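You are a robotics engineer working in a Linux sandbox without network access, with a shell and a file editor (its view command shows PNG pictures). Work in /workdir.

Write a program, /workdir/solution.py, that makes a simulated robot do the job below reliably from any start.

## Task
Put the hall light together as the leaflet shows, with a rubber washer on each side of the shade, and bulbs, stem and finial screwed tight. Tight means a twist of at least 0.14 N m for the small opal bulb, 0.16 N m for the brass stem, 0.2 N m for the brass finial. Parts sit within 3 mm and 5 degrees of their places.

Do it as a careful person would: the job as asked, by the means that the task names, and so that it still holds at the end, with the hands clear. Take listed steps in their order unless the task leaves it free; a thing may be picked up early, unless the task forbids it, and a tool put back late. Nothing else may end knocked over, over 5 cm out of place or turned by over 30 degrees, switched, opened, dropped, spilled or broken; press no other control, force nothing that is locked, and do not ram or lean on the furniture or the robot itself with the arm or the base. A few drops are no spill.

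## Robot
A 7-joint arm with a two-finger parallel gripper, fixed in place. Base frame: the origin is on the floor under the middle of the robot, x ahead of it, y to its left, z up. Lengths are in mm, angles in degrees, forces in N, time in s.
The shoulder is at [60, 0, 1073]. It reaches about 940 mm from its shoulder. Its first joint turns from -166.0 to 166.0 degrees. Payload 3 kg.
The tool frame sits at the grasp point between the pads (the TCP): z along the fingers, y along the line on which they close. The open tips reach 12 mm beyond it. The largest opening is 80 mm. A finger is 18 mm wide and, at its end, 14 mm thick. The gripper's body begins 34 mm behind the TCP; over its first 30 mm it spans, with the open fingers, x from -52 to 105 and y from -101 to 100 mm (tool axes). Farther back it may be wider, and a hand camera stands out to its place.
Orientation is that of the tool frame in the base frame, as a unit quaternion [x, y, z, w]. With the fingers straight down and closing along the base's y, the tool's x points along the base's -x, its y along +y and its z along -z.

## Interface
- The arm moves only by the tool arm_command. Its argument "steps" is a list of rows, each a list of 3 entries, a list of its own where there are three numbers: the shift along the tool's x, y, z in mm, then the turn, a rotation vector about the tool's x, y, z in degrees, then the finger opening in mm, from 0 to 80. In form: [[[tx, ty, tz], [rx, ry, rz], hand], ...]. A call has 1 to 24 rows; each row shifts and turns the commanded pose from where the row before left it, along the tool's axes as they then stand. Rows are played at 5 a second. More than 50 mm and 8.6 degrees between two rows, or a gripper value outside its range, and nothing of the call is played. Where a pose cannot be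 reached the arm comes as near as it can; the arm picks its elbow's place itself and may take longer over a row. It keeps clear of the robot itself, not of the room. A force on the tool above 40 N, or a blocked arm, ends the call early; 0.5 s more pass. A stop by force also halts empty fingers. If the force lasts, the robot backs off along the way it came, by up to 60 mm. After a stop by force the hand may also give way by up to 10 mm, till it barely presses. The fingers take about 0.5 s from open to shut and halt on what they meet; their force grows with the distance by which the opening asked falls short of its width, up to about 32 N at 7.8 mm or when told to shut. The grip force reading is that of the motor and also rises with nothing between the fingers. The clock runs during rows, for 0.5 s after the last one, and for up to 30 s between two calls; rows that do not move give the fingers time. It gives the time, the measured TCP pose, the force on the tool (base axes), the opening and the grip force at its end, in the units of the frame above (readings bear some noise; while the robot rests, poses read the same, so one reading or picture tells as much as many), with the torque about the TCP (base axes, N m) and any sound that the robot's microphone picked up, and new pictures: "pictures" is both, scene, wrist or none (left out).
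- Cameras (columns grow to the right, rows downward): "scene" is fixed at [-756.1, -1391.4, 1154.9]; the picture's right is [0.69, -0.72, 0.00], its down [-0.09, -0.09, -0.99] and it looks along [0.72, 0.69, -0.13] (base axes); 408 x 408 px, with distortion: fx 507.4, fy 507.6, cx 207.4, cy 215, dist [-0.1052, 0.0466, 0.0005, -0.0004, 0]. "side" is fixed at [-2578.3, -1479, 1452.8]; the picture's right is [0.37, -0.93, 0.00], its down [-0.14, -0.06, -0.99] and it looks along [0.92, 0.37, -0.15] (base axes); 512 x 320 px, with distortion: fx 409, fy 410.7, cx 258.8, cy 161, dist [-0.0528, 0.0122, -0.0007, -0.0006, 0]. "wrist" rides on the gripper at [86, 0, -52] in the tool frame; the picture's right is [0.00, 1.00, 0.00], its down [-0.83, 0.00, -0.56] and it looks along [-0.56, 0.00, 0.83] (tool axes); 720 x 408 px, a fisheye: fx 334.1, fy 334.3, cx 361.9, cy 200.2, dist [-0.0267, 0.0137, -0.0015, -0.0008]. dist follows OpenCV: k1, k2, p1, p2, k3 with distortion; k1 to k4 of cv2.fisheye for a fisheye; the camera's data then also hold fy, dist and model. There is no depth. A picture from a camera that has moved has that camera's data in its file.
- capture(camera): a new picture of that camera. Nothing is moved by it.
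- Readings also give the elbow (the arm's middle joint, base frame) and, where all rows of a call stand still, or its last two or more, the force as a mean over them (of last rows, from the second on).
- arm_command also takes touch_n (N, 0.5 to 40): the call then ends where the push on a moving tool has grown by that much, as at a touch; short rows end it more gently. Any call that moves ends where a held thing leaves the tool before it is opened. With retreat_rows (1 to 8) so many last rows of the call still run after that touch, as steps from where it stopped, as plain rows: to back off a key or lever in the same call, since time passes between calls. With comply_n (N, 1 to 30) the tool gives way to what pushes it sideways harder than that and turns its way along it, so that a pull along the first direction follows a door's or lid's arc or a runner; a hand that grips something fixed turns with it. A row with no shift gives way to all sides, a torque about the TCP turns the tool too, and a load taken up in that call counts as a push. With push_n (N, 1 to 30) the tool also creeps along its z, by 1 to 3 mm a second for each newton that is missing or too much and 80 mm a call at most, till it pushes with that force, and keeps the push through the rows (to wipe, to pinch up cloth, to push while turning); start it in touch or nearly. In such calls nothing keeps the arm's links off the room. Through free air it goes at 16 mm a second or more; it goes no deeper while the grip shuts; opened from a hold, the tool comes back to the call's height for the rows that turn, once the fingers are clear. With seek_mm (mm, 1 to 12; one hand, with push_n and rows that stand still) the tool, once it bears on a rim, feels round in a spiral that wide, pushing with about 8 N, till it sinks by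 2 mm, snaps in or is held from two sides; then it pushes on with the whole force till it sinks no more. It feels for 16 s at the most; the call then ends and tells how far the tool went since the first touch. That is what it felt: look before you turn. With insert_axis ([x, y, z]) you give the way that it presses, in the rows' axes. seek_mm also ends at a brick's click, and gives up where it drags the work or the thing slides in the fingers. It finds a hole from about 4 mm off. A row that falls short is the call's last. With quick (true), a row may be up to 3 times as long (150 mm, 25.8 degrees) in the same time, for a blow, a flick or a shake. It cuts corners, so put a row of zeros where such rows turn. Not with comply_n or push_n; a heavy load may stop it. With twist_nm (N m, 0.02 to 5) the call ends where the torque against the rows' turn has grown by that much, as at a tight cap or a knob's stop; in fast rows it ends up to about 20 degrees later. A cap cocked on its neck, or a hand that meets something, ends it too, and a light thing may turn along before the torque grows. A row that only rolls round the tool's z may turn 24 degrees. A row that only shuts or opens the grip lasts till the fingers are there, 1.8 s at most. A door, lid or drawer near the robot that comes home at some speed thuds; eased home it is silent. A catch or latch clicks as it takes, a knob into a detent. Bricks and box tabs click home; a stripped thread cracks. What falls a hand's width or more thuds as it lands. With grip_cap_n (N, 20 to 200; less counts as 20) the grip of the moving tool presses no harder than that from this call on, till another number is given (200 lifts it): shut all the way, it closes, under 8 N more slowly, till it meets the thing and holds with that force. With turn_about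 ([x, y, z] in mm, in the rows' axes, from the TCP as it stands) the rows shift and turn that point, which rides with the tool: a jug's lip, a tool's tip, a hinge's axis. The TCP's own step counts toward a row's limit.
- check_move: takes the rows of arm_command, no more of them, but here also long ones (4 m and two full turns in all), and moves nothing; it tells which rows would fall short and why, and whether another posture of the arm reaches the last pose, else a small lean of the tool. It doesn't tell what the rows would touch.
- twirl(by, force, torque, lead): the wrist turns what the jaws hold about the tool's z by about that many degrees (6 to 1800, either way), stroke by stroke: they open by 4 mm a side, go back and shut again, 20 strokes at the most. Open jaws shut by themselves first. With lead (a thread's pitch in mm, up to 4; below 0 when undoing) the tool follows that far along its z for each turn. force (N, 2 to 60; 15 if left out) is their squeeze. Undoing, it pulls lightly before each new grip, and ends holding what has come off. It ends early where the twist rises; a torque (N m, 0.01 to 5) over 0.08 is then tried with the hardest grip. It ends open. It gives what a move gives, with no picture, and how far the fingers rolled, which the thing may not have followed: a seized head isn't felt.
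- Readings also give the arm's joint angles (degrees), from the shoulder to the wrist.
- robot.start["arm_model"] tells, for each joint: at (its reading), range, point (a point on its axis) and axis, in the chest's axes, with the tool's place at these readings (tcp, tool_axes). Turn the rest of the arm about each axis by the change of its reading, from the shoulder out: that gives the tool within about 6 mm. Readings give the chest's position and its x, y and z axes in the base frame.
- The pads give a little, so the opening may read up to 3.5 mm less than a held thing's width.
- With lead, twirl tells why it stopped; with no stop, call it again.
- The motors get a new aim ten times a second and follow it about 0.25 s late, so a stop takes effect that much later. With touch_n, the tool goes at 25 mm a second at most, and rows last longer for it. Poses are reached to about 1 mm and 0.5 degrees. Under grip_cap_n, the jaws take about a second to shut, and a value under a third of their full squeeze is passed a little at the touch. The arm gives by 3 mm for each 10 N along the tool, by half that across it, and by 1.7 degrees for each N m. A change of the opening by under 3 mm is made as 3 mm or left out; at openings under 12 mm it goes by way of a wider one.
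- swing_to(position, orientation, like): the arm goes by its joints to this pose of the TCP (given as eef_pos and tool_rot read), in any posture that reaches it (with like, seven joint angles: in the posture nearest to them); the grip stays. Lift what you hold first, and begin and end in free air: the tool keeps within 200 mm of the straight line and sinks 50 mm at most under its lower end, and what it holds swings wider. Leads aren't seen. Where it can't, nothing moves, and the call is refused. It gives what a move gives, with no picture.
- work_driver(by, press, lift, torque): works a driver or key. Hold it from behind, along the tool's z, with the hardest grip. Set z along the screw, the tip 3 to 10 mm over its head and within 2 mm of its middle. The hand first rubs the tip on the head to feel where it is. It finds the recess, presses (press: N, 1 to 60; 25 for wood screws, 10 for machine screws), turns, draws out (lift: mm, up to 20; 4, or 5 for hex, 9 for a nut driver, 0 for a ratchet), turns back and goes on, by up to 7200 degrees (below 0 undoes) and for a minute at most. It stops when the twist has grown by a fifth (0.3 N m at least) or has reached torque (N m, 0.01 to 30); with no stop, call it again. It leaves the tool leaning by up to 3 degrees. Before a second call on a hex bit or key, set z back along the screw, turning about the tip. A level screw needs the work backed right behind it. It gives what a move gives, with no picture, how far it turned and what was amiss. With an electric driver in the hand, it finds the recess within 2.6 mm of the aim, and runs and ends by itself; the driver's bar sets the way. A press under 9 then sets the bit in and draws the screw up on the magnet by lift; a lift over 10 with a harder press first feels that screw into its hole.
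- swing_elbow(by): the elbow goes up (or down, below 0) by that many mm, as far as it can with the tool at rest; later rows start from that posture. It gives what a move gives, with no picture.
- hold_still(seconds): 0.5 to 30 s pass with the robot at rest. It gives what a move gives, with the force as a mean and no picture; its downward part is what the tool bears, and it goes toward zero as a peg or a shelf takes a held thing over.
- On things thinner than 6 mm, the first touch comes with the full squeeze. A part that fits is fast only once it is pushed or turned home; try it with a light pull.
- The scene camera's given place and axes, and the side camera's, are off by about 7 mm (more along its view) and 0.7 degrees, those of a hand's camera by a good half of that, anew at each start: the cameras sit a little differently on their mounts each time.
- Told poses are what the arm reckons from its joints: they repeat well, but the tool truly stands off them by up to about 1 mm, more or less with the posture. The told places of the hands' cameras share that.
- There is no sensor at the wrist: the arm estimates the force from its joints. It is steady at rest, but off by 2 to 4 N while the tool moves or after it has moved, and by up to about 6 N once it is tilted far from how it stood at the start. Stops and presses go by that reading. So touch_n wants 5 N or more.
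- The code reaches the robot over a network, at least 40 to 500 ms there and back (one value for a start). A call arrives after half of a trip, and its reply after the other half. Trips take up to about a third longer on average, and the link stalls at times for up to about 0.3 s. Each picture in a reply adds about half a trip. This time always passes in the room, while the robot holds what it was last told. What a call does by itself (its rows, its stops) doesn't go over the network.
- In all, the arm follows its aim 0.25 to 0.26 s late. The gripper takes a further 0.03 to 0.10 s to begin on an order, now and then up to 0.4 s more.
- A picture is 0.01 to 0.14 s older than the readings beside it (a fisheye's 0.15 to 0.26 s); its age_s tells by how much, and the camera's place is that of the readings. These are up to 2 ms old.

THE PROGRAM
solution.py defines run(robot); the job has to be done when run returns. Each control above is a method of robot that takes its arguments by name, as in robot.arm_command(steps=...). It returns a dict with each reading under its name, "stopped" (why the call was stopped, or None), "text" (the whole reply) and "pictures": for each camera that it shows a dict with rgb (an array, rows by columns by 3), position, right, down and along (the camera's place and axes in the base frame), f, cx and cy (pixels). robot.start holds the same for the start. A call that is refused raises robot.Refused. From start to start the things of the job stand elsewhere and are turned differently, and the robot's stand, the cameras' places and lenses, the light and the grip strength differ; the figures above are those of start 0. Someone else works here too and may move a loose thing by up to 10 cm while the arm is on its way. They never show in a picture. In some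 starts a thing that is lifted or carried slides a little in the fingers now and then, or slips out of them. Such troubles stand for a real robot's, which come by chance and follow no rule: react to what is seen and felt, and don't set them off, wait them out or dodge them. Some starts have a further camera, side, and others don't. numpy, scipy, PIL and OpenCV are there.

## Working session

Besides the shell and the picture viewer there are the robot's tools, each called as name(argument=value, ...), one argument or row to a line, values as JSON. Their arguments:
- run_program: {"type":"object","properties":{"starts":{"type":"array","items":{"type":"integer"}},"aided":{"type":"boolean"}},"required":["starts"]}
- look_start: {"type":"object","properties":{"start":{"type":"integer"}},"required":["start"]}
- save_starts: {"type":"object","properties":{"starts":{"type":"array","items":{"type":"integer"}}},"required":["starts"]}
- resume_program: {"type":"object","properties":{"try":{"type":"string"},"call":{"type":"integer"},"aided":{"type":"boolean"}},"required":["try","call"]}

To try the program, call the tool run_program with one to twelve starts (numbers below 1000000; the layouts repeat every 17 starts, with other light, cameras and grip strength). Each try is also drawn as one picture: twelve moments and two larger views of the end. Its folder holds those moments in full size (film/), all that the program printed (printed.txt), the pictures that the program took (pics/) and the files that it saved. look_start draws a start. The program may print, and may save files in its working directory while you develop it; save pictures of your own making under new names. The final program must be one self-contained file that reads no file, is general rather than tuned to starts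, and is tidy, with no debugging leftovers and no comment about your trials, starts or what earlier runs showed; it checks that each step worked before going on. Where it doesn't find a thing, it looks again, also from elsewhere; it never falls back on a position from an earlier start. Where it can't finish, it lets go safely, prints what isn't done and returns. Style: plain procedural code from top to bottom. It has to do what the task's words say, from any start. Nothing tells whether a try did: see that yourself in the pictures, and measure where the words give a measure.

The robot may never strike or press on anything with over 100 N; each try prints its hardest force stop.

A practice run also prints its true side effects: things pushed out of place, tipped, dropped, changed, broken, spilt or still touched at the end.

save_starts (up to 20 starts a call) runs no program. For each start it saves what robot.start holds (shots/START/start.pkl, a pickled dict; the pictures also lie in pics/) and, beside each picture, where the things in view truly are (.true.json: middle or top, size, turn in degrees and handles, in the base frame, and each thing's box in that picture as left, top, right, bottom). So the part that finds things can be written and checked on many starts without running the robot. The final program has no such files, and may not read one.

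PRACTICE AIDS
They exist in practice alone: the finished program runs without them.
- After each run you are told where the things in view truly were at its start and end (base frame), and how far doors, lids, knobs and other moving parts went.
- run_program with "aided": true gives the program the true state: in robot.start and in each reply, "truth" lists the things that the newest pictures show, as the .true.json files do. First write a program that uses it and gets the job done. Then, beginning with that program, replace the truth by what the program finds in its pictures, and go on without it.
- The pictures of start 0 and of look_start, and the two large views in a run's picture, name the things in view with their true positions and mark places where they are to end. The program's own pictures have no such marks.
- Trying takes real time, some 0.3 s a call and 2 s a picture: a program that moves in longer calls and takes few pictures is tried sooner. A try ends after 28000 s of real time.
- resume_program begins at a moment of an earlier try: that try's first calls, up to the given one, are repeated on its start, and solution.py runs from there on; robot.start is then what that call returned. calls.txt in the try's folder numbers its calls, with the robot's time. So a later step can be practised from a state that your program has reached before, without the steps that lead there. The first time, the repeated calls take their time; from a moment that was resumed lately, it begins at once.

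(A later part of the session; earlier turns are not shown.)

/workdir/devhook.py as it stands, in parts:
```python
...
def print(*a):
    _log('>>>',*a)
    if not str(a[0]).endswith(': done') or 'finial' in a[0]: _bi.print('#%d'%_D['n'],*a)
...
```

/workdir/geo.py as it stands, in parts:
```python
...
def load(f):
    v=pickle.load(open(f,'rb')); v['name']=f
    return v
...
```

run_program(
  starts=[607,611,602],
  aided=true,
)

```text
start 607: the program ran to its end; ended at 932 s after 231 calls; force stops 0; side effects: none; picture: runs/048_start607/film.png
truly, at the start (base frame, mm): rubber shade washer middle [510.0, 410.0, 762.0], turned -90.0 degrees; stepped glass shade middle [552.0, -93.0, 811.0], turned -29.0 degrees; rubber shade washer middle [510.0, 480.0, 762.0], turned -90.0 degrees; brass trim disc middle [610.0, 495.0, 765.0], turned -90.0 degrees; small opal bulb middle [376.0, 204.0, 772.0], turned 80.0 degrees; small opal bulb middle [567.0, 682.0, 760.0], turned 59.0 degrees; brass stem middle [357.0, 317.0, 761.0], turned 143.0 degrees; brass finial middle [406.0, 563.0, 768.0], turned -46.0 degrees; hall light board middle [510.0, 220.0, 763.0], turned -90.0 degrees; hall light pan middle [540.0, 220.0, 769.0], turned -90.0 degrees
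truly, at the end (base frame, mm): rubber shade washer middle [540.0, 217.0, 880.0], turned -140.0 degrees; stepped glass shade middle [540.0, 217.0, 819.0], turned -28.0 degrees; rubber shade washer middle [540.0, 218.0, 872.0], turned -60.0 degrees; brass trim disc middle [539.0, 218.0, 887.0], turned -90.0 degrees; small opal bulb middle [539.0, 173.0, 804.0], turned -41.0 degrees; small opal bulb middle [540.0, 263.0, 804.0], turned 118.0 degrees; brass stem middle [540.0, 218.0, 833.0], turned -85.0 degrees; brass finial middle [540.0, 218.0, 909.0], turned -95.0 degrees; hall light pan middle [540.0, 218.0, 769.0], turned -91.0 degrees; hall light board middle [510.0, 220.0, 763.0], turned -90.0 degrees; hall light leaflet middle [841.0, 189.0, 873.0], turned -100.0 degrees
#230 finial: done

start 611: the program ran to its end; ended at 968 s after 309 calls; force stops 0; side effects: none; picture: runs/048_start611/film.png
truly, at the start (base frame, mm): rubber shade washer middle [510.0, 460.0, 762.0], turned -90.0 degrees; stepped glass shade middle [572.0, -40.0, 811.0], turned 85.0 degrees; rubber shade washer middle [510.0, 530.0, 762.0], turned -90.0 degrees; brass trim disc middle [610.0, 545.0, 765.0], turned -90.0 degrees; small opal bulb middle [363.0, 379.0, 772.0], turned -66.0 degrees; small opal bulb middle [404.0, 635.0, 772.0], turned 178.0 degrees; brass stem middle [439.0, 452.0, 764.0], turned -55.0 degrees; brass finial middle [506.0, 714.0, 756.0], turned -23.0 degrees; hall light pan middle [540.0, 270.0, 769.0], turned -90.0 degrees; hall light board middle [510.0, 270.0, 763.0], turned -90.0 degrees; hall light leaflet middle [820.0, 277.0, 873.0], turned -86.0 degrees
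truly, at the end (base frame, mm): stepped glass shade middle [539.0, 272.0, 819.0], turned 85.0 degrees; brass trim disc middle [539.0, 270.0, 887.0], turned -151.0 degrees; small opal bulb middle [540.0, 316.0, 804.0], turned -61.0 degrees; small opal bulb middle [540.0, 226.0, 804.0], turned -59.0 degrees; brass stem middle [540.0, 271.0, 833.0], turned -55.0 degrees; brass finial middle [540.0, 271.0, 909.0], turned -57.0 degrees; hall light pan middle [540.0, 271.0, 769.0], turned -90.0 degrees; hall light board middle [510.0, 270.0, 763.0], turned -90.0 degrees; hall light leaflet middle [820.0, 277.0, 873.0], turned -86.0 degrees
truly, parts that move: white move-in carton left wall turns from 90 (shut) to 0 (open) degrees: 2 at the start, 2 to 2 on the way, 2 at the end; white move-in carton front top flap turns from 90 (shut) to 0 (open) degrees: 0 at the start, 0 to 0 on the way, 0 at the end
#35 left bulb: the arm was stopped on its way (stopped in row 4: the held thing left the tool; the commanded pose is now the measured one)
#308 finial: done

start 602: the program ran to its end; ended at 925 s after 232 calls; force stops 0; side effects: none; picture: runs/048_start602/film.png
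truly, at the start (base frame, mm): rubber shade washer middle [248.0, 544.0, 765.0], turned -44.0 degrees; stepped glass shade middle [614.0, 156.0, 811.0], turned -135.0 degrees; rubber shade washer middle [198.0, 594.0, 762.0], turned -45.0 degrees; brass trim disc middle [258.0, 675.0, 765.0], turned -45.0 degrees; small opal bulb middle [128.0, 436.0, 772.0], turned 172.0 degrees; small opal bulb middle [161.0, 656.0, 772.0], turned 91.0 degrees; brass stem middle [308.0, 556.0, 767.0], turned -63.0 degrees; brass finial middle [99.0, 627.0, 768.0], turned 122.0 degrees; hall light board middle [382.0, 410.0, 763.0], turned -45.0 degrees; hall light pan middle [403.0, 431.0, 769.0], turned -45.0 degrees
truly, at the end (base frame, mm): rubber shade washer middle [404.0, 430.0, 880.0], turned -46.0 degrees; stepped glass shade middle [403.0, 429.0, 819.0], turned -135.0 degrees; rubber shade washer middle [405.0, 430.0, 872.0], turned 155.0 degrees; brass trim disc middle [404.0, 430.0, 887.0], turned -59.0 degrees; small opal bulb middle [436.0, 398.0, 804.0], turned -22.0 degrees; small opal bulb middle [372.0, 461.0, 804.0], turned -17.0 degrees; brass stem middle [404.0, 429.0, 833.0], turned -25.0 degrees; brass finial middle [404.0, 429.0, 909.0], turned 93.0 degrees; hall light pan middle [404.0, 429.0, 769.0], turned -45.0 degrees; hall light board middle [382.0, 410.0, 763.0], turned -45.0 degrees; hall light leaflet middle [621.0, 650.0, 873.0], turned -47.0 degrees
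#231 finial: done
```

```bash
cd /workdir && cat runs/047_start607/printed.txt | head -12; sed -n 195,250p runs/047_start607/calls.txt | awk '{printf "%s:%s:%s  ", $1,$2,substr($4,1,5)}'; echo; python3 - <<'E'
import glob,json
for f in sorted(glob.glob('/workdir/runs/047_start607/pics/*_wrist.json')):
    n=int(f.split('/')[-1][:3])
    if 195<n<250: d=json.load(open(f)); print(n,d['position'],d['along'])
E
```

```text
left bulb: done
right bulb: done
stem: done
lower washer: done
shade: done
upper washer: done
trim disc: done
finial: the finial has shifted in the fingers
finial: the pan can't be made out
finial: the pan can't be made out
finial: the pan can't be made out
finial: the pan can't be made out
195:705.6:arm_c  196:709.8:arm_c  197:710.1:captu  198:712.2:arm_c  199:715.3:arm_c  200:716.6:arm_c  201:718.0:arm_c  202:720.0:arm_c  203:723.9:swing  204:726.1:arm_c  205:726.3:captu  206:731.2:arm_c  207:731.4:captu  208:735.5:arm_c  209:735.7:captu  210:740.6:arm_c  211:740.8:captu  212:745.1:arm_c  213:745.4:captu  214:749.6:arm_c  215:751.0:arm_c  216:755.5:arm_c  217:755.7:captu  218:759.1:arm_c  219:759.9:arm_c  220:760.1:captu  221:762.1:arm_c  222:763.6:arm_c  223:763.8:captu  224:765.7:arm_c  225:767.2:arm_c  226:767.4:captu  227:770.0:arm_c  228:771.5:arm_c  229:771.7:captu  230:773.8:arm_c  231:775.7:arm_c  232:777.6:arm_c  233:777.8:captu  234:779.3:arm_c  235:780.8:arm_c  236:782.3:arm_c  237:782.5:captu  238:784.5:arm_c  239:786.0:arm_c  240:786.2:captu  241:799.4:arm_c  242:800.5:arm_c  243:803.8:arm_c  244:804.9:arm_c  245:806.2:arm_c  246:810.2:arm_c  247:810.4:captu  248:815.3:arm_c  249:815.5:captu  250:817.0:arm_c  
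196 [410.8, 194.2, 1006.5] [0.5531, 0.1007, -0.827]
198 [615.0, 112.5, 1006.1] [-0.3288, 0.4578, -0.826]
200 [550.5, 337.7, 883.6] [-0.2819, 0.486, -0.8272]
202 [605.5, 469.4, 859.6] [-0.6387, -0.4055, -0.6539]
206 [455.3, 342.7, 866.5] [0.3568, 0.4325, -0.828]
210 [482.8, 151.0, 982.2] [0.3625, 0.4315, -0.8262]
218 [494.2, 148.1, 1001.2] [0.3059, 0.4698, -0.8281]
220 [621.5, 205.4, 1001.1] [-0.5575, 0.0878, -0.8256]
222 [690.8, 473.6, 884.1] [-0.5449, 0.1367, -0.8273]
225 [558.0, 429.4, 884.0] [0.3558, 0.4386, -0.8252]
227 [524.4, 494.1, 865.0] [0.5607, -0.0017, -0.828]
231 [451.7, 217.8, 983.3] [0.5606, -0.0015, -0.8281]
239 [457.4, 203.0, 1006.8] [0.5519, 0.1036, -0.8275]
242 [587.4, 151.2, 1007.0] [-0.3293, 0.4531, -0.8284]
244 [466.1, 505.8, 882.2] [-0.4078, 0.3857, -0.8276]
246 [329.3, 531.6, 880.8] [0.5283, 0.2068, -0.8235]
248 [349.5, 495.7, 861.8] [0.3639, 0.4326, -0.8249]
```

```bash
cd /workdir && python3 - <<'E'
import glob,json,cv2,numpy as np
d='/workdir/runs/047_start607/'
caps=[int(l.split()[0]) for l in open(d+'calls.txt') if 'capture' in l]
fs=sorted(glob.glob(d+'pics/*_wrist.json'))[1:]
print(len(caps),len(fs))
ims=[]
for c,f in zip(caps,fs):
    if 208<c<252:
        j=json.load(open(f)); print(c,f[-14:-11],j['position'],j['along'])
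        im=cv2.resize(cv2.imread(f[:-4]+'png'),None,fx=.66,fy=.66,interpolation=cv2.INTER_AREA); cv2.putText(im,str(c),(2,14),0,.5,(0,0,255),1); ims.append(im)
ims=ims[2:14]
cv2.imwrite('v/a.png',np.vstack([np.hstack(ims[i:i+3]) for i in range(0,12,3)]))
E
```

```text
137 137
209 244 [466.1, 505.8, 882.2] [-0.4078, 0.3857, -0.8276]
211 246 [329.3, 531.6, 880.8] [0.5283, 0.2068, -0.8235]
213 248 [349.5, 495.7, 861.8] [0.3639, 0.4326, -0.8249]
217 252 [452.6, 217.2, 988.2] [0.5595, 0.002, -0.8288]
220 255 [458.3, 221.8, 983.2] [0.5583, -0.0043, -0.8296]
223 258 [452.9, 219.0, 989.2] [0.5586, -0.0029, -0.8294]
226 261 [453.1, 217.9, 988.7] [0.5587, -0.0032, -0.8294]
229 265 [450.7, 218.1, 981.6] [0.5585, -0.0031, -0.8295]
233 269 [454.3, 218.0, 975.3] [0.5582, -0.003, -0.8296]
237 273 [450.7, 220.8, 980.6] [0.5554, -0.0082, -0.8315]
240 276 [452.3, 217.2, 981.5] [0.5558, -0.008, -0.8314]
247 283 [609.6, 174.2, 1020.4] [-0.4814, 0.293, -0.826]
249 286 [469.9, 171.5, 1019.9] [0.4684, 0.3132, -0.8262]Traceback (most recent call last):
  File "<stdin>", line 12, in <module>
    return _nx.concatenate(arrs, 0, dtype=dtype, casting=casting)
           ~~~~~~~~~~~~~~~^^^^^^^^^^^^^^^^^^^^^^^^^^^^^^^^^^^^^^^
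ValueError: all the input array dimensions except for the concatenation axis must match exactly, but along dimension 1, the array at index 0 has size 1425 and the array at index 3 has size 950
```

View /workdir/v/a.png

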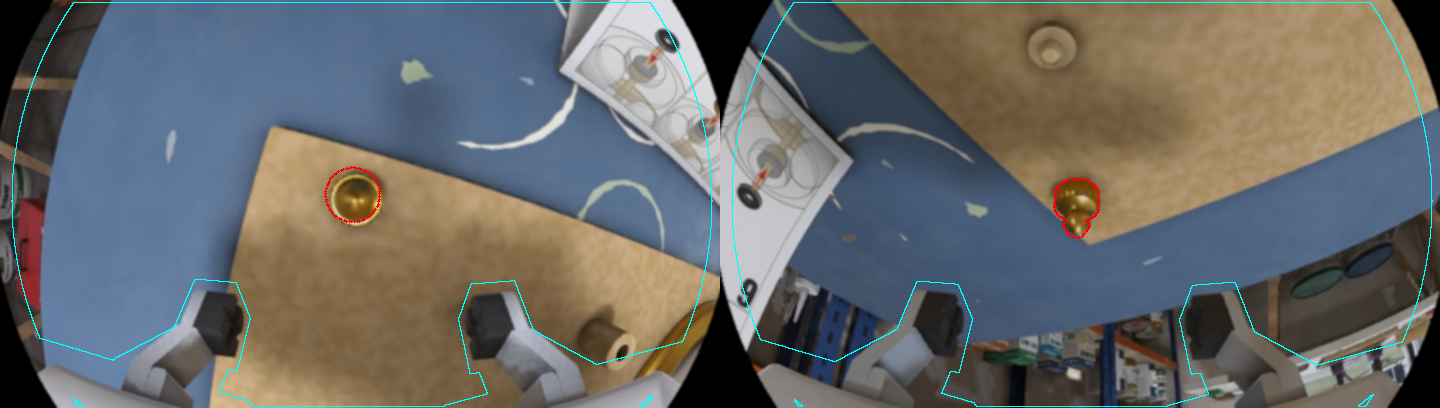

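```bash
cd /workdir && cat > pm.py <<'E'
# pm.py run lo hi : montage of a try's own pictures by call number
import glob,json,cv2,sys,numpy as np
d='/workdir/runs/%s/'%sys.argv[1]; lo,hi=map(int,sys.argv[2:4])
caps=[int(l.split()[0]) for l in open(d+'calls.txt') if 'capture' in l]
fs=sorted(glob.glob(d+'pics/*_wrist.json'))[1:]
ims=[]
for c,f in zip(caps,fs):
    if lo<=c<=hi:
        im=cv2.resize(cv2.imread(f[:-4]+'png'),None,fx=.66,fy=.66,interpolation=cv2.INTER_AREA); cv2.putText(im,str(c),(2,14),0,.5,(0,0,255),1); ims.append(im)
while len(ims)%3: ims.append(ims[0]*0)
cv2.imwrite('v/a.png',np.vstack([np.hstack(ims[i:i+3]) for i in range(0,len(ims),3)]))
E
python3 pm.py 047_start607 211 249
```

```text
(no output)
```

View /workdir/v/a.png

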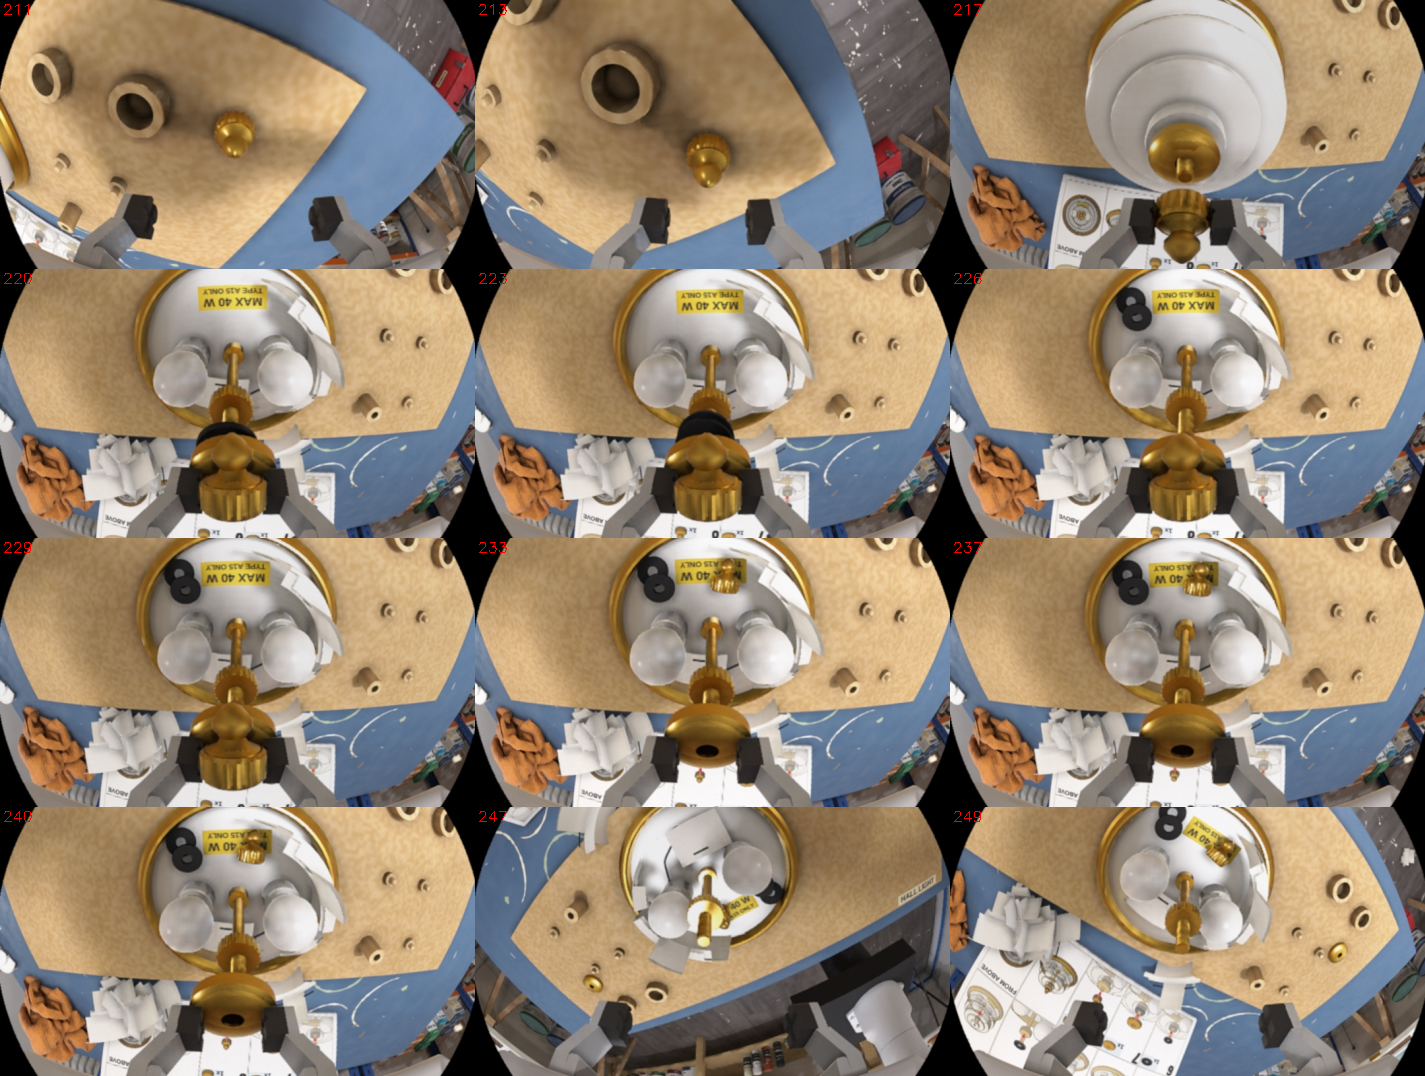

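```bash
cd /workdir && cat > solution.py <<'E'
def run(robot):
    print(robot.start["text"][:900])
    for t in robot.start.get("truth") or []:
        if 'tilt' in t: print(t['name'],t['centre'],t['tilt'])
E
```

```text
(no output)
```

resume_program(
  try="047_start607",
  call=218,
  aided=true,
)

```text
start 607: the program ran to its end; ended at 759 s after 0 calls; force stops 0; side effects: hl shade broken; hl trim is still touched; picture: runs/049_start607/film.png
truly, at the start (base frame, mm): rubber shade washer middle [510.0, 410.0, 762.0], turned -90.0 degrees; stepped glass shade middle [552.0, -93.0, 811.0], turned -29.0 degrees; rubber shade washer middle [510.0, 480.0, 762.0], turned -90.0 degrees; brass trim disc middle [610.0, 495.0, 765.0], turned -90.0 degrees; small opal bulb middle [376.0, 204.0, 772.0], turned 80.0 degrees; small opal bulb middle [567.0, 682.0, 760.0], turned 59.0 degrees; brass stem middle [357.0, 317.0, 761.0], turned 143.0 degrees; brass finial middle [406.0, 563.0, 768.0], turned -46.0 degrees; hall light board middle [510.0, 220.0, 763.0], turned -90.0 degrees; hall light pan middle [540.0, 220.0, 769.0], turned -90.0 degrees
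truly, at the end (base frame, mm): rubber shade washer middle [539.0, 218.0, 880.0], turned -91.0 degrees; stepped glass shade middle [539.0, 219.0, 819.0], turned -28.0 degrees; rubber shade washer middle [540.0, 218.0, 872.0], turned 30.0 degrees; brass trim disc middle [539.0, 218.0, 887.0], turned -90.0 degrees; small opal bulb middle [539.0, 174.0, 804.0], turned -27.0 degrees; small opal bulb middle [539.0, 264.0, 804.0], turned 122.0 degrees; brass stem middle [539.0, 219.0, 833.0], turned -84.0 degrees; brass finial middle [540.0, 224.0, 920.0], turned -96.0 degrees; hall light pan middle [539.0, 219.0, 769.0], turned -90.0 degrees; hall light board middle [510.0, 220.0, 763.0], turned -90.0 degrees; hall light leaflet middle [841.0, 189.0, 873.0], turned -100.0 degrees
time_s: 759.1
eef_pos: [539.2, 224.7, 917.6]
tool_rot: [-0.001, 1.0, 0.0, -0.001]
wrist_force: [0.3, -0.5, 0.6]
ft_torque: [-0.03, 0.12, 0.07]
opening: 26.2
grasp_force: 31.9
joint angles: [79.3, 16.9, -54.1, 130.3, 20.9, 41.6, 10.3]
elbow: [150.9, 123.2, 1361.0]
joints allow a turn about the tool's z of: [130.0, -230.0]
chest position: [0.0, 0.1, 1073.1]
chest axes: [[1.0, 0.0, 0.0], [0.0, 1.0, 0.0], [0.0, 0.0, 1.0]]
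stopped in row 12: the force on the tool changed by as much as was asked; the commanded pose now lies on the row's line, as far along as the tool got
rubber shade washer [539.0, 218.0, 880.0] 0
stepped glass shade [539.0, 219.0, 819.0] 0
rubber shade washer [540.0, 219.0, 872.0] 0
brass trim disc [539.0, 218.0, 887.0] 0
small opal bulb [539.0, 174.0, 804.0] 0
small opal bulb [539.0, 264.0, 804.0] 0
brass stem [539.0, 219.0, 833.0] 0
brass finial [540.0, 224.0, 920.0] 0
hall light pan [539.0, 219.0, 769.0] 0
hall light board [510.0, 220.0, 763.0] 0
hall light leaflet [841.0, 189.0, 873.0] 0
```

resume_program(
  try="047_start607",
  call=217,
  aided=true,
)

```text
start 607: the program ran to its end; ended at 756 s after 0 calls; force stops 0; side effects: hl finial is still touched; picture: runs/050_start607/film.png
truly, at the start (base frame, mm): rubber shade washer middle [510.0, 410.0, 762.0], turned -90.0 degrees; stepped glass shade middle [552.0, -93.0, 811.0], turned -29.0 degrees; rubber shade washer middle [510.0, 480.0, 762.0], turned -90.0 degrees; brass trim disc middle [610.0, 495.0, 765.0], turned -90.0 degrees; small opal bulb middle [376.0, 204.0, 772.0], turned 80.0 degrees; small opal bulb middle [567.0, 682.0, 760.0], turned 59.0 degrees; brass stem middle [357.0, 317.0, 761.0], turned 143.0 degrees; brass finial middle [406.0, 563.0, 768.0], turned -46.0 degrees; hall light board middle [510.0, 220.0, 763.0], turned -90.0 degrees; hall light pan middle [540.0, 220.0, 769.0], turned -90.0 degrees
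truly, at the end (base frame, mm): rubber shade washer middle [539.0, 218.0, 880.0], turned -91.0 degrees; stepped glass shade middle [539.0, 219.0, 819.0], turned -28.0 degrees; rubber shade washer middle [540.0, 218.0, 872.0], turned 30.0 degrees; brass trim disc middle [539.0, 218.0, 887.0], turned -90.0 degrees; small opal bulb middle [539.0, 174.0, 804.0], turned -27.0 degrees; small opal bulb middle [539.0, 264.0, 804.0], turned 122.0 degrees; brass stem middle [539.0, 219.0, 833.0], turned -84.0 degrees; brass finial middle [539.0, 218.0, 938.0], turned -96.0 degrees; hall light pan middle [539.0, 219.0, 769.0], turned -90.0 degrees; hall light board middle [510.0, 220.0, 763.0], turned -90.0 degrees; hall light leaflet middle [841.0, 189.0, 873.0], turned -100.0 degrees
taken
rubber shade washer [539.0, 218.0, 880.0] 0
stepped glass shade [539.0, 219.0, 819.0] 0
rubber shade washer [540.0, 218.0, 872.0] 0
brass trim disc [539.0, 218.0, 887.0] 0
small opal bulb [539.0, 174.0, 804.0] 0
small opal bulb [539.0, 264.0, 804.0] 0
brass stem [539.0, 219.0, 833.0] 0
brass finial [539.0, 218.0, 938.0] 0
hall light pan [539.0, 219.0, 769.0] 0
hall light board [510.0, 220.0, 763.0] 0
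hall light leaflet [841.0, 189.0, 873.0] 0
```

```bash
cd /workdir && cat > solution.py <<'E'
def show(r):
    print(r['time_s'],r['eef_pos'],r['wrist_force'],r['ft_torque'],r['opening'],r['stopped'],[l for l in r['text'].split('\n') if 'sound' in l or 'heard' in l])
    print('   ','; '.join('%s %s t%s y%s'%(t['name'].split()[-1],t['centre'],t['tilt'],t['yaw']) for t in r.get("truth") or [] if t['name'].split()[-1] in ('finial','disc','shade','stem','washer')))
def run(robot):
    for i in range(4):
        show(robot.arm_command(steps=[[[0,0,0],[0,0,0],0]],pictures='wrist'))
E
```

```text
(no output)
```

resume_program(
  try="047_start607",
  call=218,
  aided=true,
)

```text
start 607: the program ran to its end; ended at 763 s after 4 calls; force stops 1, the hardest at 380 N; side effects: hl shade broken; hl trim is still touched; picture: runs/051_start607/film.png
truly, at the start (base frame, mm): rubber shade washer middle [510.0, 410.0, 762.0], turned -90.0 degrees; stepped glass shade middle [552.0, -93.0, 811.0], turned -29.0 degrees; rubber shade washer middle [510.0, 480.0, 762.0], turned -90.0 degrees; brass trim disc middle [610.0, 495.0, 765.0], turned -90.0 degrees; small opal bulb middle [376.0, 204.0, 772.0], turned 80.0 degrees; small opal bulb middle [567.0, 682.0, 760.0], turned 59.0 degrees; brass stem middle [357.0, 317.0, 761.0], turned 143.0 degrees; brass finial middle [406.0, 563.0, 768.0], turned -46.0 degrees; hall light board middle [510.0, 220.0, 763.0], turned -90.0 degrees; hall light pan middle [540.0, 220.0, 769.0], turned -90.0 degrees
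truly, at the end (base frame, mm): rubber shade washer middle [542.0, 219.0, 910.0], turned -122.0 degrees; stepped glass shade middle [9449.0, -10201.0, -59941.0], turned -28.0 degrees; rubber shade washer middle [538.0, 219.0, 906.0], turned 20.0 degrees; brass trim disc middle [545.0, 222.0, 917.0], turned -83.0 degrees; small opal bulb middle [544.0, 174.0, 804.0], turned -26.0 degrees; small opal bulb middle [542.0, 264.0, 804.0], turned 134.0 degrees; brass stem middle [543.0, 219.0, 833.0], turned -79.0 degrees; brass finial middle [527.0, 222.0, 931.0], turned -75.0 degrees; hall light pan middle [543.0, 219.0, 769.0], turned -89.0 degrees; hall light board middle [510.0, 220.0, 763.0], turned -90.0 degrees; hall light leaflet middle [842.0, 188.0, 873.0], turned -100.0 degrees
760.0 [544.2, 221.6, 930.9] [0.7, 0.3, 0.9] [-0.16, 0.1, 0.04] 28.6 stopped in row 1: the force on the tool passed its limit at 380 N (the readings are from after the stop); the commanded pose is now the measured one ['heard: crash']
    washer [541.0, 219.0, 910.0] t0 y-122.0; shade [9449.0, -10201.0, -59941.0] t1 y-28.0; washer [538.0, 218.0, 906.0] t0 y20.0; disc [545.0, 221.0, 917.0] t0 y-83.0; stem [543.0, 219.0, 833.0] t0 y-79.0; finial [527.0, 222.0, 931.0] t126 y-75.0
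761.0 [544.2, 221.9, 930.9] [0.9, -0.4, 2.2] [-0.2, 0.17, 0.07] 28.6 None []
    washer [542.0, 219.0, 910.0] t0 y-122.0; shade [9449.0, -10201.0, -59941.0] t1 y-28.0; washer [538.0, 219.0, 906.0] t0 y20.0; disc [545.0, 222.0, 917.0] t0 y-83.0; stem [543.0, 219.0, 833.0] t0 y-79.0; finial [527.0, 222.0, 931.0] t126 y-75.0
762.0 [544.2, 222.0, 930.9] [1.1, -0.3, 1.9] [-0.18, 0.19, 0.08] 28.6 None []
    washer [542.0, 219.0, 910.0] t0 y-122.0; shade [9449.0, -10201.0, -59941.0] t1 y-28.0; washer [538.0, 219.0, 906.0] t0 y20.0; disc [545.0, 222.0, 917.0] t0 y-83.0; stem [543.0, 219.0, 833.0] t0 y-79.0; finial [527.0, 222.0, 931.0] t126 y-75.0
763.1 [544.2, 222.0, 930.9] [0.9, -0.1, 1.9] [-0.17, 0.17, 0.06] 28.6 None []
    washer [542.0, 219.0, 910.0] t0 y-122.0; shade [9449.0, -10201.0, -59941.0] t1 y-28.0; washer [538.0, 219.0, 906.0] t0 y20.0; disc [545.0, 222.0, 917.0] t0 y-83.0; stem [543.0, 219.0, 833.0] t0 y-79.0; finial [527.0, 222.0, 931.0] t126 y-75.0
```

```bash
cd /workdir && cat > x1.py <<'E'
import numpy as np
def brief(r):
    return '; '.join('%s %s t%s'%(t['name'].split()[-1][:3],[int(c) for c in t['centre']],t['tilt']) for t in r.get("truth") or [] if t['name'].split()[-1] in ('finial','disc','stem'))
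def run(robot):
    r=robot.hold_still(seconds=6); home=np.array(r['eef_pos']); print('rest',r['stopped'],r['eef_pos'],r['wrist_force'])
    for dx,dy in OFFS:
        d=home+[dx,dy,0]-np.array(r['eef_pos'])
        r=robot.arm_command(steps=[[[-d[0],d[1],-d[2]],[0,0,0],0]]+[[[0,0,0],[0,0,0],0]]*2)
        r=robot.arm_command(steps=[[[0,0,3],[0,0,0],0]]*8,touch_n=6); a=(r['eef_pos'],r['wrist_force'],bool(r['stopped']))
        r=robot.arm_command(steps=[[[0,0,0],[0,0,0],0]]*8,pictures='wrist')
        print((dx,dy),*a,'|',r['eef_pos'],r['wrist_force'],(r['stopped'] or '')[:70],[l for l in r['text'].split('\n') if 'heard' in l],brief(r))
        if r['stopped']: return
        r=robot.arm_command(steps=[[[0,0,-5],[0,0,0],0]]*3)
E
(cat x1.py; echo "OFFS=[(0,10),(0,9),(0,8),(0,7.5),(0,7),(0,6.5),(0,6),(0,5.5),(0,5),(0,4.5),(0,4),(0,3.5),(0,3),(0,2.5)]") > solution.py
```

```text
(no output)
```

resume_program(
  try="047_start607",
  call=217,
  aided=true,
)

```text
start 607: the program ran to its end; ended at 867 s after 57 calls; force stops 0; side effects: hl finial is still touched; picture: runs/052_start607/film.png
truly, at the start (base frame, mm): rubber shade washer middle [510.0, 410.0, 762.0], turned -90.0 degrees; stepped glass shade middle [552.0, -93.0, 811.0], turned -29.0 degrees; rubber shade washer middle [510.0, 480.0, 762.0], turned -90.0 degrees; brass trim disc middle [610.0, 495.0, 765.0], turned -90.0 degrees; small opal bulb middle [376.0, 204.0, 772.0], turned 80.0 degrees; small opal bulb middle [567.0, 682.0, 760.0], turned 59.0 degrees; brass stem middle [357.0, 317.0, 761.0], turned 143.0 degrees; brass finial middle [406.0, 563.0, 768.0], turned -46.0 degrees; hall light board middle [510.0, 220.0, 763.0], turned -90.0 degrees; hall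 light pan middle [540.0, 220.0, 769.0], turned -90.0 degrees
truly, at the end (base frame, mm): stepped glass shade middle [539.0, 219.0, 819.0], turned -28.0 degrees; brass trim disc middle [539.0, 219.0, 887.0], turned -92.0 degrees; brass stem middle [539.0, 219.0, 833.0], turned -84.0 degrees; brass finial middle [539.0, 221.0, 933.0], turned -97.0 degrees; hall light pan middle [539.0, 219.0, 769.0], turned -90.0 degrees; hall light board middle [510.0, 220.0, 763.0], turned -90.0 degrees; hall light leaflet middle [841.0, 189.0, 873.0], turned -100.0 degrees
rest None [538.7, 217.9, 936.2] [0.3, -0.3, -0.7]
(0, 10) [539.5, 228.1, 917.3] [0.4, -2.4, 0.8] True | [539.4, 228.1, 917.3] [0.6, -2.3, 0.3]  [] dis [539, 218, 887] t0; ste [539, 219, 833] t0; fin [540, 228, 920] t0
(0, 9) [538.5, 226.9, 917.4] [0.5, -0.7, 0.2] True | [538.5, 227.0, 917.4] [0.7, -0.9, -0.4]  [] dis [539, 218, 887] t0; ste [539, 219, 833] t0; fin [539, 227, 920] t0
(0, 8) [539.2, 226.5, 917.2] [0.8, -0.6, 0.6] True | [539.2, 226.4, 917.2] [1.1, -0.5, 0.2]  [] dis [539, 218, 887] t0; ste [539, 219, 833] t0; fin [540, 226, 920] t0
(0, 7.5) [538.6, 226.1, 917.2] [1.1, -0.3, 0.5] True | [538.6, 226.1, 917.2] [1.4, 0.0, -0.6]  [] dis [539, 218, 887] t0; ste [539, 219, 833] t0; fin [539, 226, 920] t0
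(0, 7) [538.8, 223.8, 917.2] [-1.0, -1.0, 2.7] True | [538.8, 224.0, 917.2] [-0.6, -1.0, 1.6]  [] dis [539, 218, 887] t0; ste [539, 219, 833] t0; fin [539, 224, 920] t0
(0, 6.5) [538.7, 224.7, 917.3] [1.6, -1.1, 1.9] True | [538.7, 224.6, 917.3] [1.5, -0.9, 1.0]  [] dis [539, 218, 887] t0; ste [539, 219, 833] t0; fin [540, 225, 920] t0
(0, 6) [539.0, 224.7, 917.1] [-0.2, 0.5, 1.9] True | [539.0, 224.6, 917.1] [-0.1, 0.8, 1.5]  [] dis [539, 218, 887] t0; ste [539, 219, 833] t0; fin [539, 224, 920] t0
(0, 5.5) [539.3, 223.7, 917.0] [-0.2, 1.0, 2.0] True | [539.2, 223.9, 917.0] [-0.2, 1.1, 1.1]  [] dis [539, 218, 887] t0; ste [539, 219, 833] t0; fin [540, 224, 920] t0
(0, 5) [539.0, 222.6, 916.9] [0.2, 0.8, 1.5] True | [539.0, 222.6, 916.9] [0.4, 1.0, 1.5]  [] dis [539, 218, 887] t0; ste [539, 219, 833] t0; fin [539, 222, 920] t0
(0, 4.5) [538.2, 223.2, 917.1] [0.2, -0.5, 0.1] True | [538.2, 223.2, 917.1] [0.5, -0.3, 0.1]  [] dis [539, 218, 887] t0; ste [539, 219, 833] t0; fin [539, 223, 920] t0
(0, 4) [539.2, 221.7, 917.1] [2.3, -0.4, 1.0] True | [539.1, 221.9, 917.1] [2.4, 0.0, 0.5]  [] dis [539, 218, 887] t0; ste [539, 219, 833] t0; fin [540, 222, 920] t0
(0, 3.5) [539.0, 220.8, 916.3] [-0.3, -1.0, 3.1] True | [539.1, 220.8, 916.3] [0.0, -0.7, 1.9]  [] dis [539, 218, 887] t0; ste [539, 219, 833] t0; fin [540, 221, 919] t0
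(0, 3) [538.8, 221.2, 916.7] [0.6, -0.3, 1.2] True | [538.8, 221.3, 916.7] [0.3, -0.3, 0.8]  [] dis [539, 219, 887] t0; ste [539, 219, 833] t0; fin [539, 221, 920] t0
(0, 2.5) [539.2, 220.4, 915.8] [-0.1, -0.7, 2.5] True | [538.1, 220.5, 915.8] [2.1, -1.5, 1.7]  [] dis [539, 219, 887] t0; ste [539, 219, 833] t0; fin [539, 220, 919] t0
```

```bash
cd /workdir && cat > solution.py <<'E'
def run(robot):
    for i in range(4):
        r=robot.capture(camera='wrist')
        print(r.get('time_s'),r['text'][:100],r['pictures']['wrist'].get('age_s'),r['pictures']['wrist']['position'],'; '.join('%s %s t%s'%(t['name'].split()[-1][:3],[int(c) for c in t['centre']],t['tilt']) for t in r.get("truth") or [] if t['name'].split()[-1] in ('finial','disc','shade','stem','washer')))
E
sed -n 205,276p runs/047_start602/calls.txt | awk '{printf "%s:%s:%s  ", $1,$2,substr($4,1,3)}'; python3 pm.py 047_start602 212 276
```

```text
205:714.4:arm  206:715.6:arm  207:719.6:arm  208:719.8:cap  209:724.6:arm  210:724.8:cap  211:726.3:arm  212:728.2:swi  213:732.1:arm  214:732.3:cap  215:735.5:arm  216:735.7:cap  217:738.5:arm  218:738.7:cap  219:742.4:arm  220:742.6:cap  221:745.4:arm  222:745.6:cap  223:750.7:arm  224:750.9:cap  225:755.8:arm  226:756.0:cap  227:759.8:arm  228:760.0:cap  229:764.2:arm  230:765.5:arm  231:767.7:arm  232:769.0:arm  233:770.3:arm  234:774.0:arm  235:774.1:cap  236:779.0:arm  237:779.2:cap  238:783.5:arm  239:783.7:cap  240:786.9:arm  241:787.1:cap  242:790.0:arm  243:790.1:cap  244:793.8:arm  245:794.0:cap  246:796.8:arm  247:797.0:cap  248:802.1:arm  249:802.3:cap  250:807.1:arm  251:807.3:cap  252:811.0:arm  253:811.1:cap  254:815.2:arm  255:816.5:arm  256:821.1:arm  257:821.3:cap  258:824.6:arm  259:826.1:arm  260:826.3:cap  261:828.1:arm  262:829.9:arm  263:831.2:arm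  264:832.5:arm  265:838.3:arm  266:838.5:cap  267:843.0:arm  268:908.9:twi  269:970.1:twi  270:994.9:twi  271:996.4:arm  272:998.5:arm  273:998.6:cap  274:1003.5:arm  275:1003.7:cap  276:1005.0:arm  
```

resume_program(
  try="047_start607",
  call=218,
  aided=true,
)

```text
start 607: the program ran to its end; ended at 761 s after 4 calls; force stops 0; side effects: hl shade broken; hl trim is still touched; picture: runs/053_start607/film.png
truly, at the start (base frame, mm): rubber shade washer middle [510.0, 410.0, 762.0], turned -90.0 degrees; stepped glass shade middle [552.0, -93.0, 811.0], turned -29.0 degrees; rubber shade washer middle [510.0, 480.0, 762.0], turned -90.0 degrees; brass trim disc middle [610.0, 495.0, 765.0], turned -90.0 degrees; small opal bulb middle [376.0, 204.0, 772.0], turned 80.0 degrees; small opal bulb middle [567.0, 682.0, 760.0], turned 59.0 degrees; brass stem middle [357.0, 317.0, 761.0], turned 143.0 degrees; brass finial middle [406.0, 563.0, 768.0], turned -46.0 degrees; hall light board middle [510.0, 220.0, 763.0], turned -90.0 degrees; hall light pan middle [540.0, 220.0, 769.0], turned -90.0 degrees
truly, at the end (base frame, mm): rubber shade washer middle [542.0, 219.0, 910.0], turned -122.0 degrees; stepped glass shade middle [9449.0, -10201.0, -59941.0], turned -28.0 degrees; rubber shade washer middle [538.0, 219.0, 906.0], turned 20.0 degrees; brass trim disc middle [545.0, 222.0, 917.0], turned -83.0 degrees; small opal bulb middle [544.0, 174.0, 804.0], turned -26.0 degrees; small opal bulb middle [542.0, 264.0, 804.0], turned 131.0 degrees; brass stem middle [543.0, 219.0, 833.0], turned -79.0 degrees; brass finial middle [527.0, 222.0, 931.0], turned -75.0 degrees; hall light pan middle [543.0, 219.0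, 769.0], turned -89.0 degrees; hall light board middle [510.0, 220.0, 763.0], turned -90.0 degrees; hall light leaflet middle [842.0, 188.0, 873.0], turned -100.0 degrees
None taken 0.166 [453.2 223.9 969.5] sha [539, 219, 819] t0; dis [539, 218, 887] t0; ste [539, 219, 833] t0; fin [540, 224, 920] t0
None taken 0.162 [458.2 221.7 983.2] was [542, 219, 910] t0; sha [9449, -10201, -59941] t1; was [538, 218, 906] t0; dis [545, 221, 917] t0; ste [543, 219, 833] t0; fin [527, 222, 931] t126
None taken 0.181 [458.2 221.7 983.2] was [542, 219, 910] t0; sha [9449, -10201, -59941] t1; was [538, 219, 906] t0; dis [545, 221, 917] t0; ste [543, 219, 833] t0; fin [527, 222, 931] t126
None taken 0.178 [458.2 221.8 983.2] was [542, 219, 910] t0; sha [9449, -10201, -59941] t1; was [538, 219, 906] t0; dis [545, 222, 917] t0; ste [543, 219, 833] t0; fin [527, 222, 931] t126
```

```bash
cd /workdir; ls; wc -l src/*.py; cat src/[1-8]*.py | diff - final_a.py && echo same; ls runs | tail -30
```

```text
__pycache__
b.sh
bs.sh
cal4.npy
casts.npy
cov.pkl
dev.py
devhook.py
e1.py
ed.py
final_a.py
fit0.py
fit1.py
found.pkl
geo.py
held.pkl
kin.py
last.sh
lg.sh
lib0.py
m.py
mkres.py
mont.py
pics
pm.py
runs
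sabotage.py
shots
solution.py
solution_dev.bak
src
src_old1
src_old2
src_old3
src_old4
src_old5
src_old6
start0
sv.sh
t1.py
t10.py
t11.py
t12.py
t13.py
t14.py
t15.py
t16.py
t17.py
t18.py
t19.py
t2.py
t20.py
t21.py
t22.py
t23.py
t24.py
t25.py
t26.py
t27.py
t28.py
t29.py
t3.py
t30.py
t31.py
t32.py
t33.py
t34.py
t35.py
t36.py
t37.py
t38.py
t39.py
t4.py
t40.py
t41.py
t42.py
t43.py
t44.py
t45.py
t46.py
t47.py
t48.py
t49.py
t5.py
t50.py
t51.py
t52.py
t53.py
t54.py
t55.py
t56.py
t57.py
t58.py
t59.py
t6.py
t60.py
t61.py
t62.py
t63.py
t7.py
t8.py
t9.py
truth.py
v
x.py
x1.py
  208 src/10_base.py
  208 src/20_vision.py
  139 src/30_arm.py
  198 src/40_pan.py
  168 src/50_parts.py
  210 src/60_plan.py
  380 src/70_work.py
 1511 total
same
046_start1030
046_start1034
046_start1051
046_start1066
046_start1080
046_start1083
046_start1088
046_start1091
046_start1112
046_start508
047_start600
047_start601
047_start602
047_start603
047_start604
047_start605
047_start606
047_start607
047_start608
047_start609
047_start610
047_start611
048_start602
048_start607
048_start611
049_start607
050_start607
051_start607
052_start607
053_start607
```

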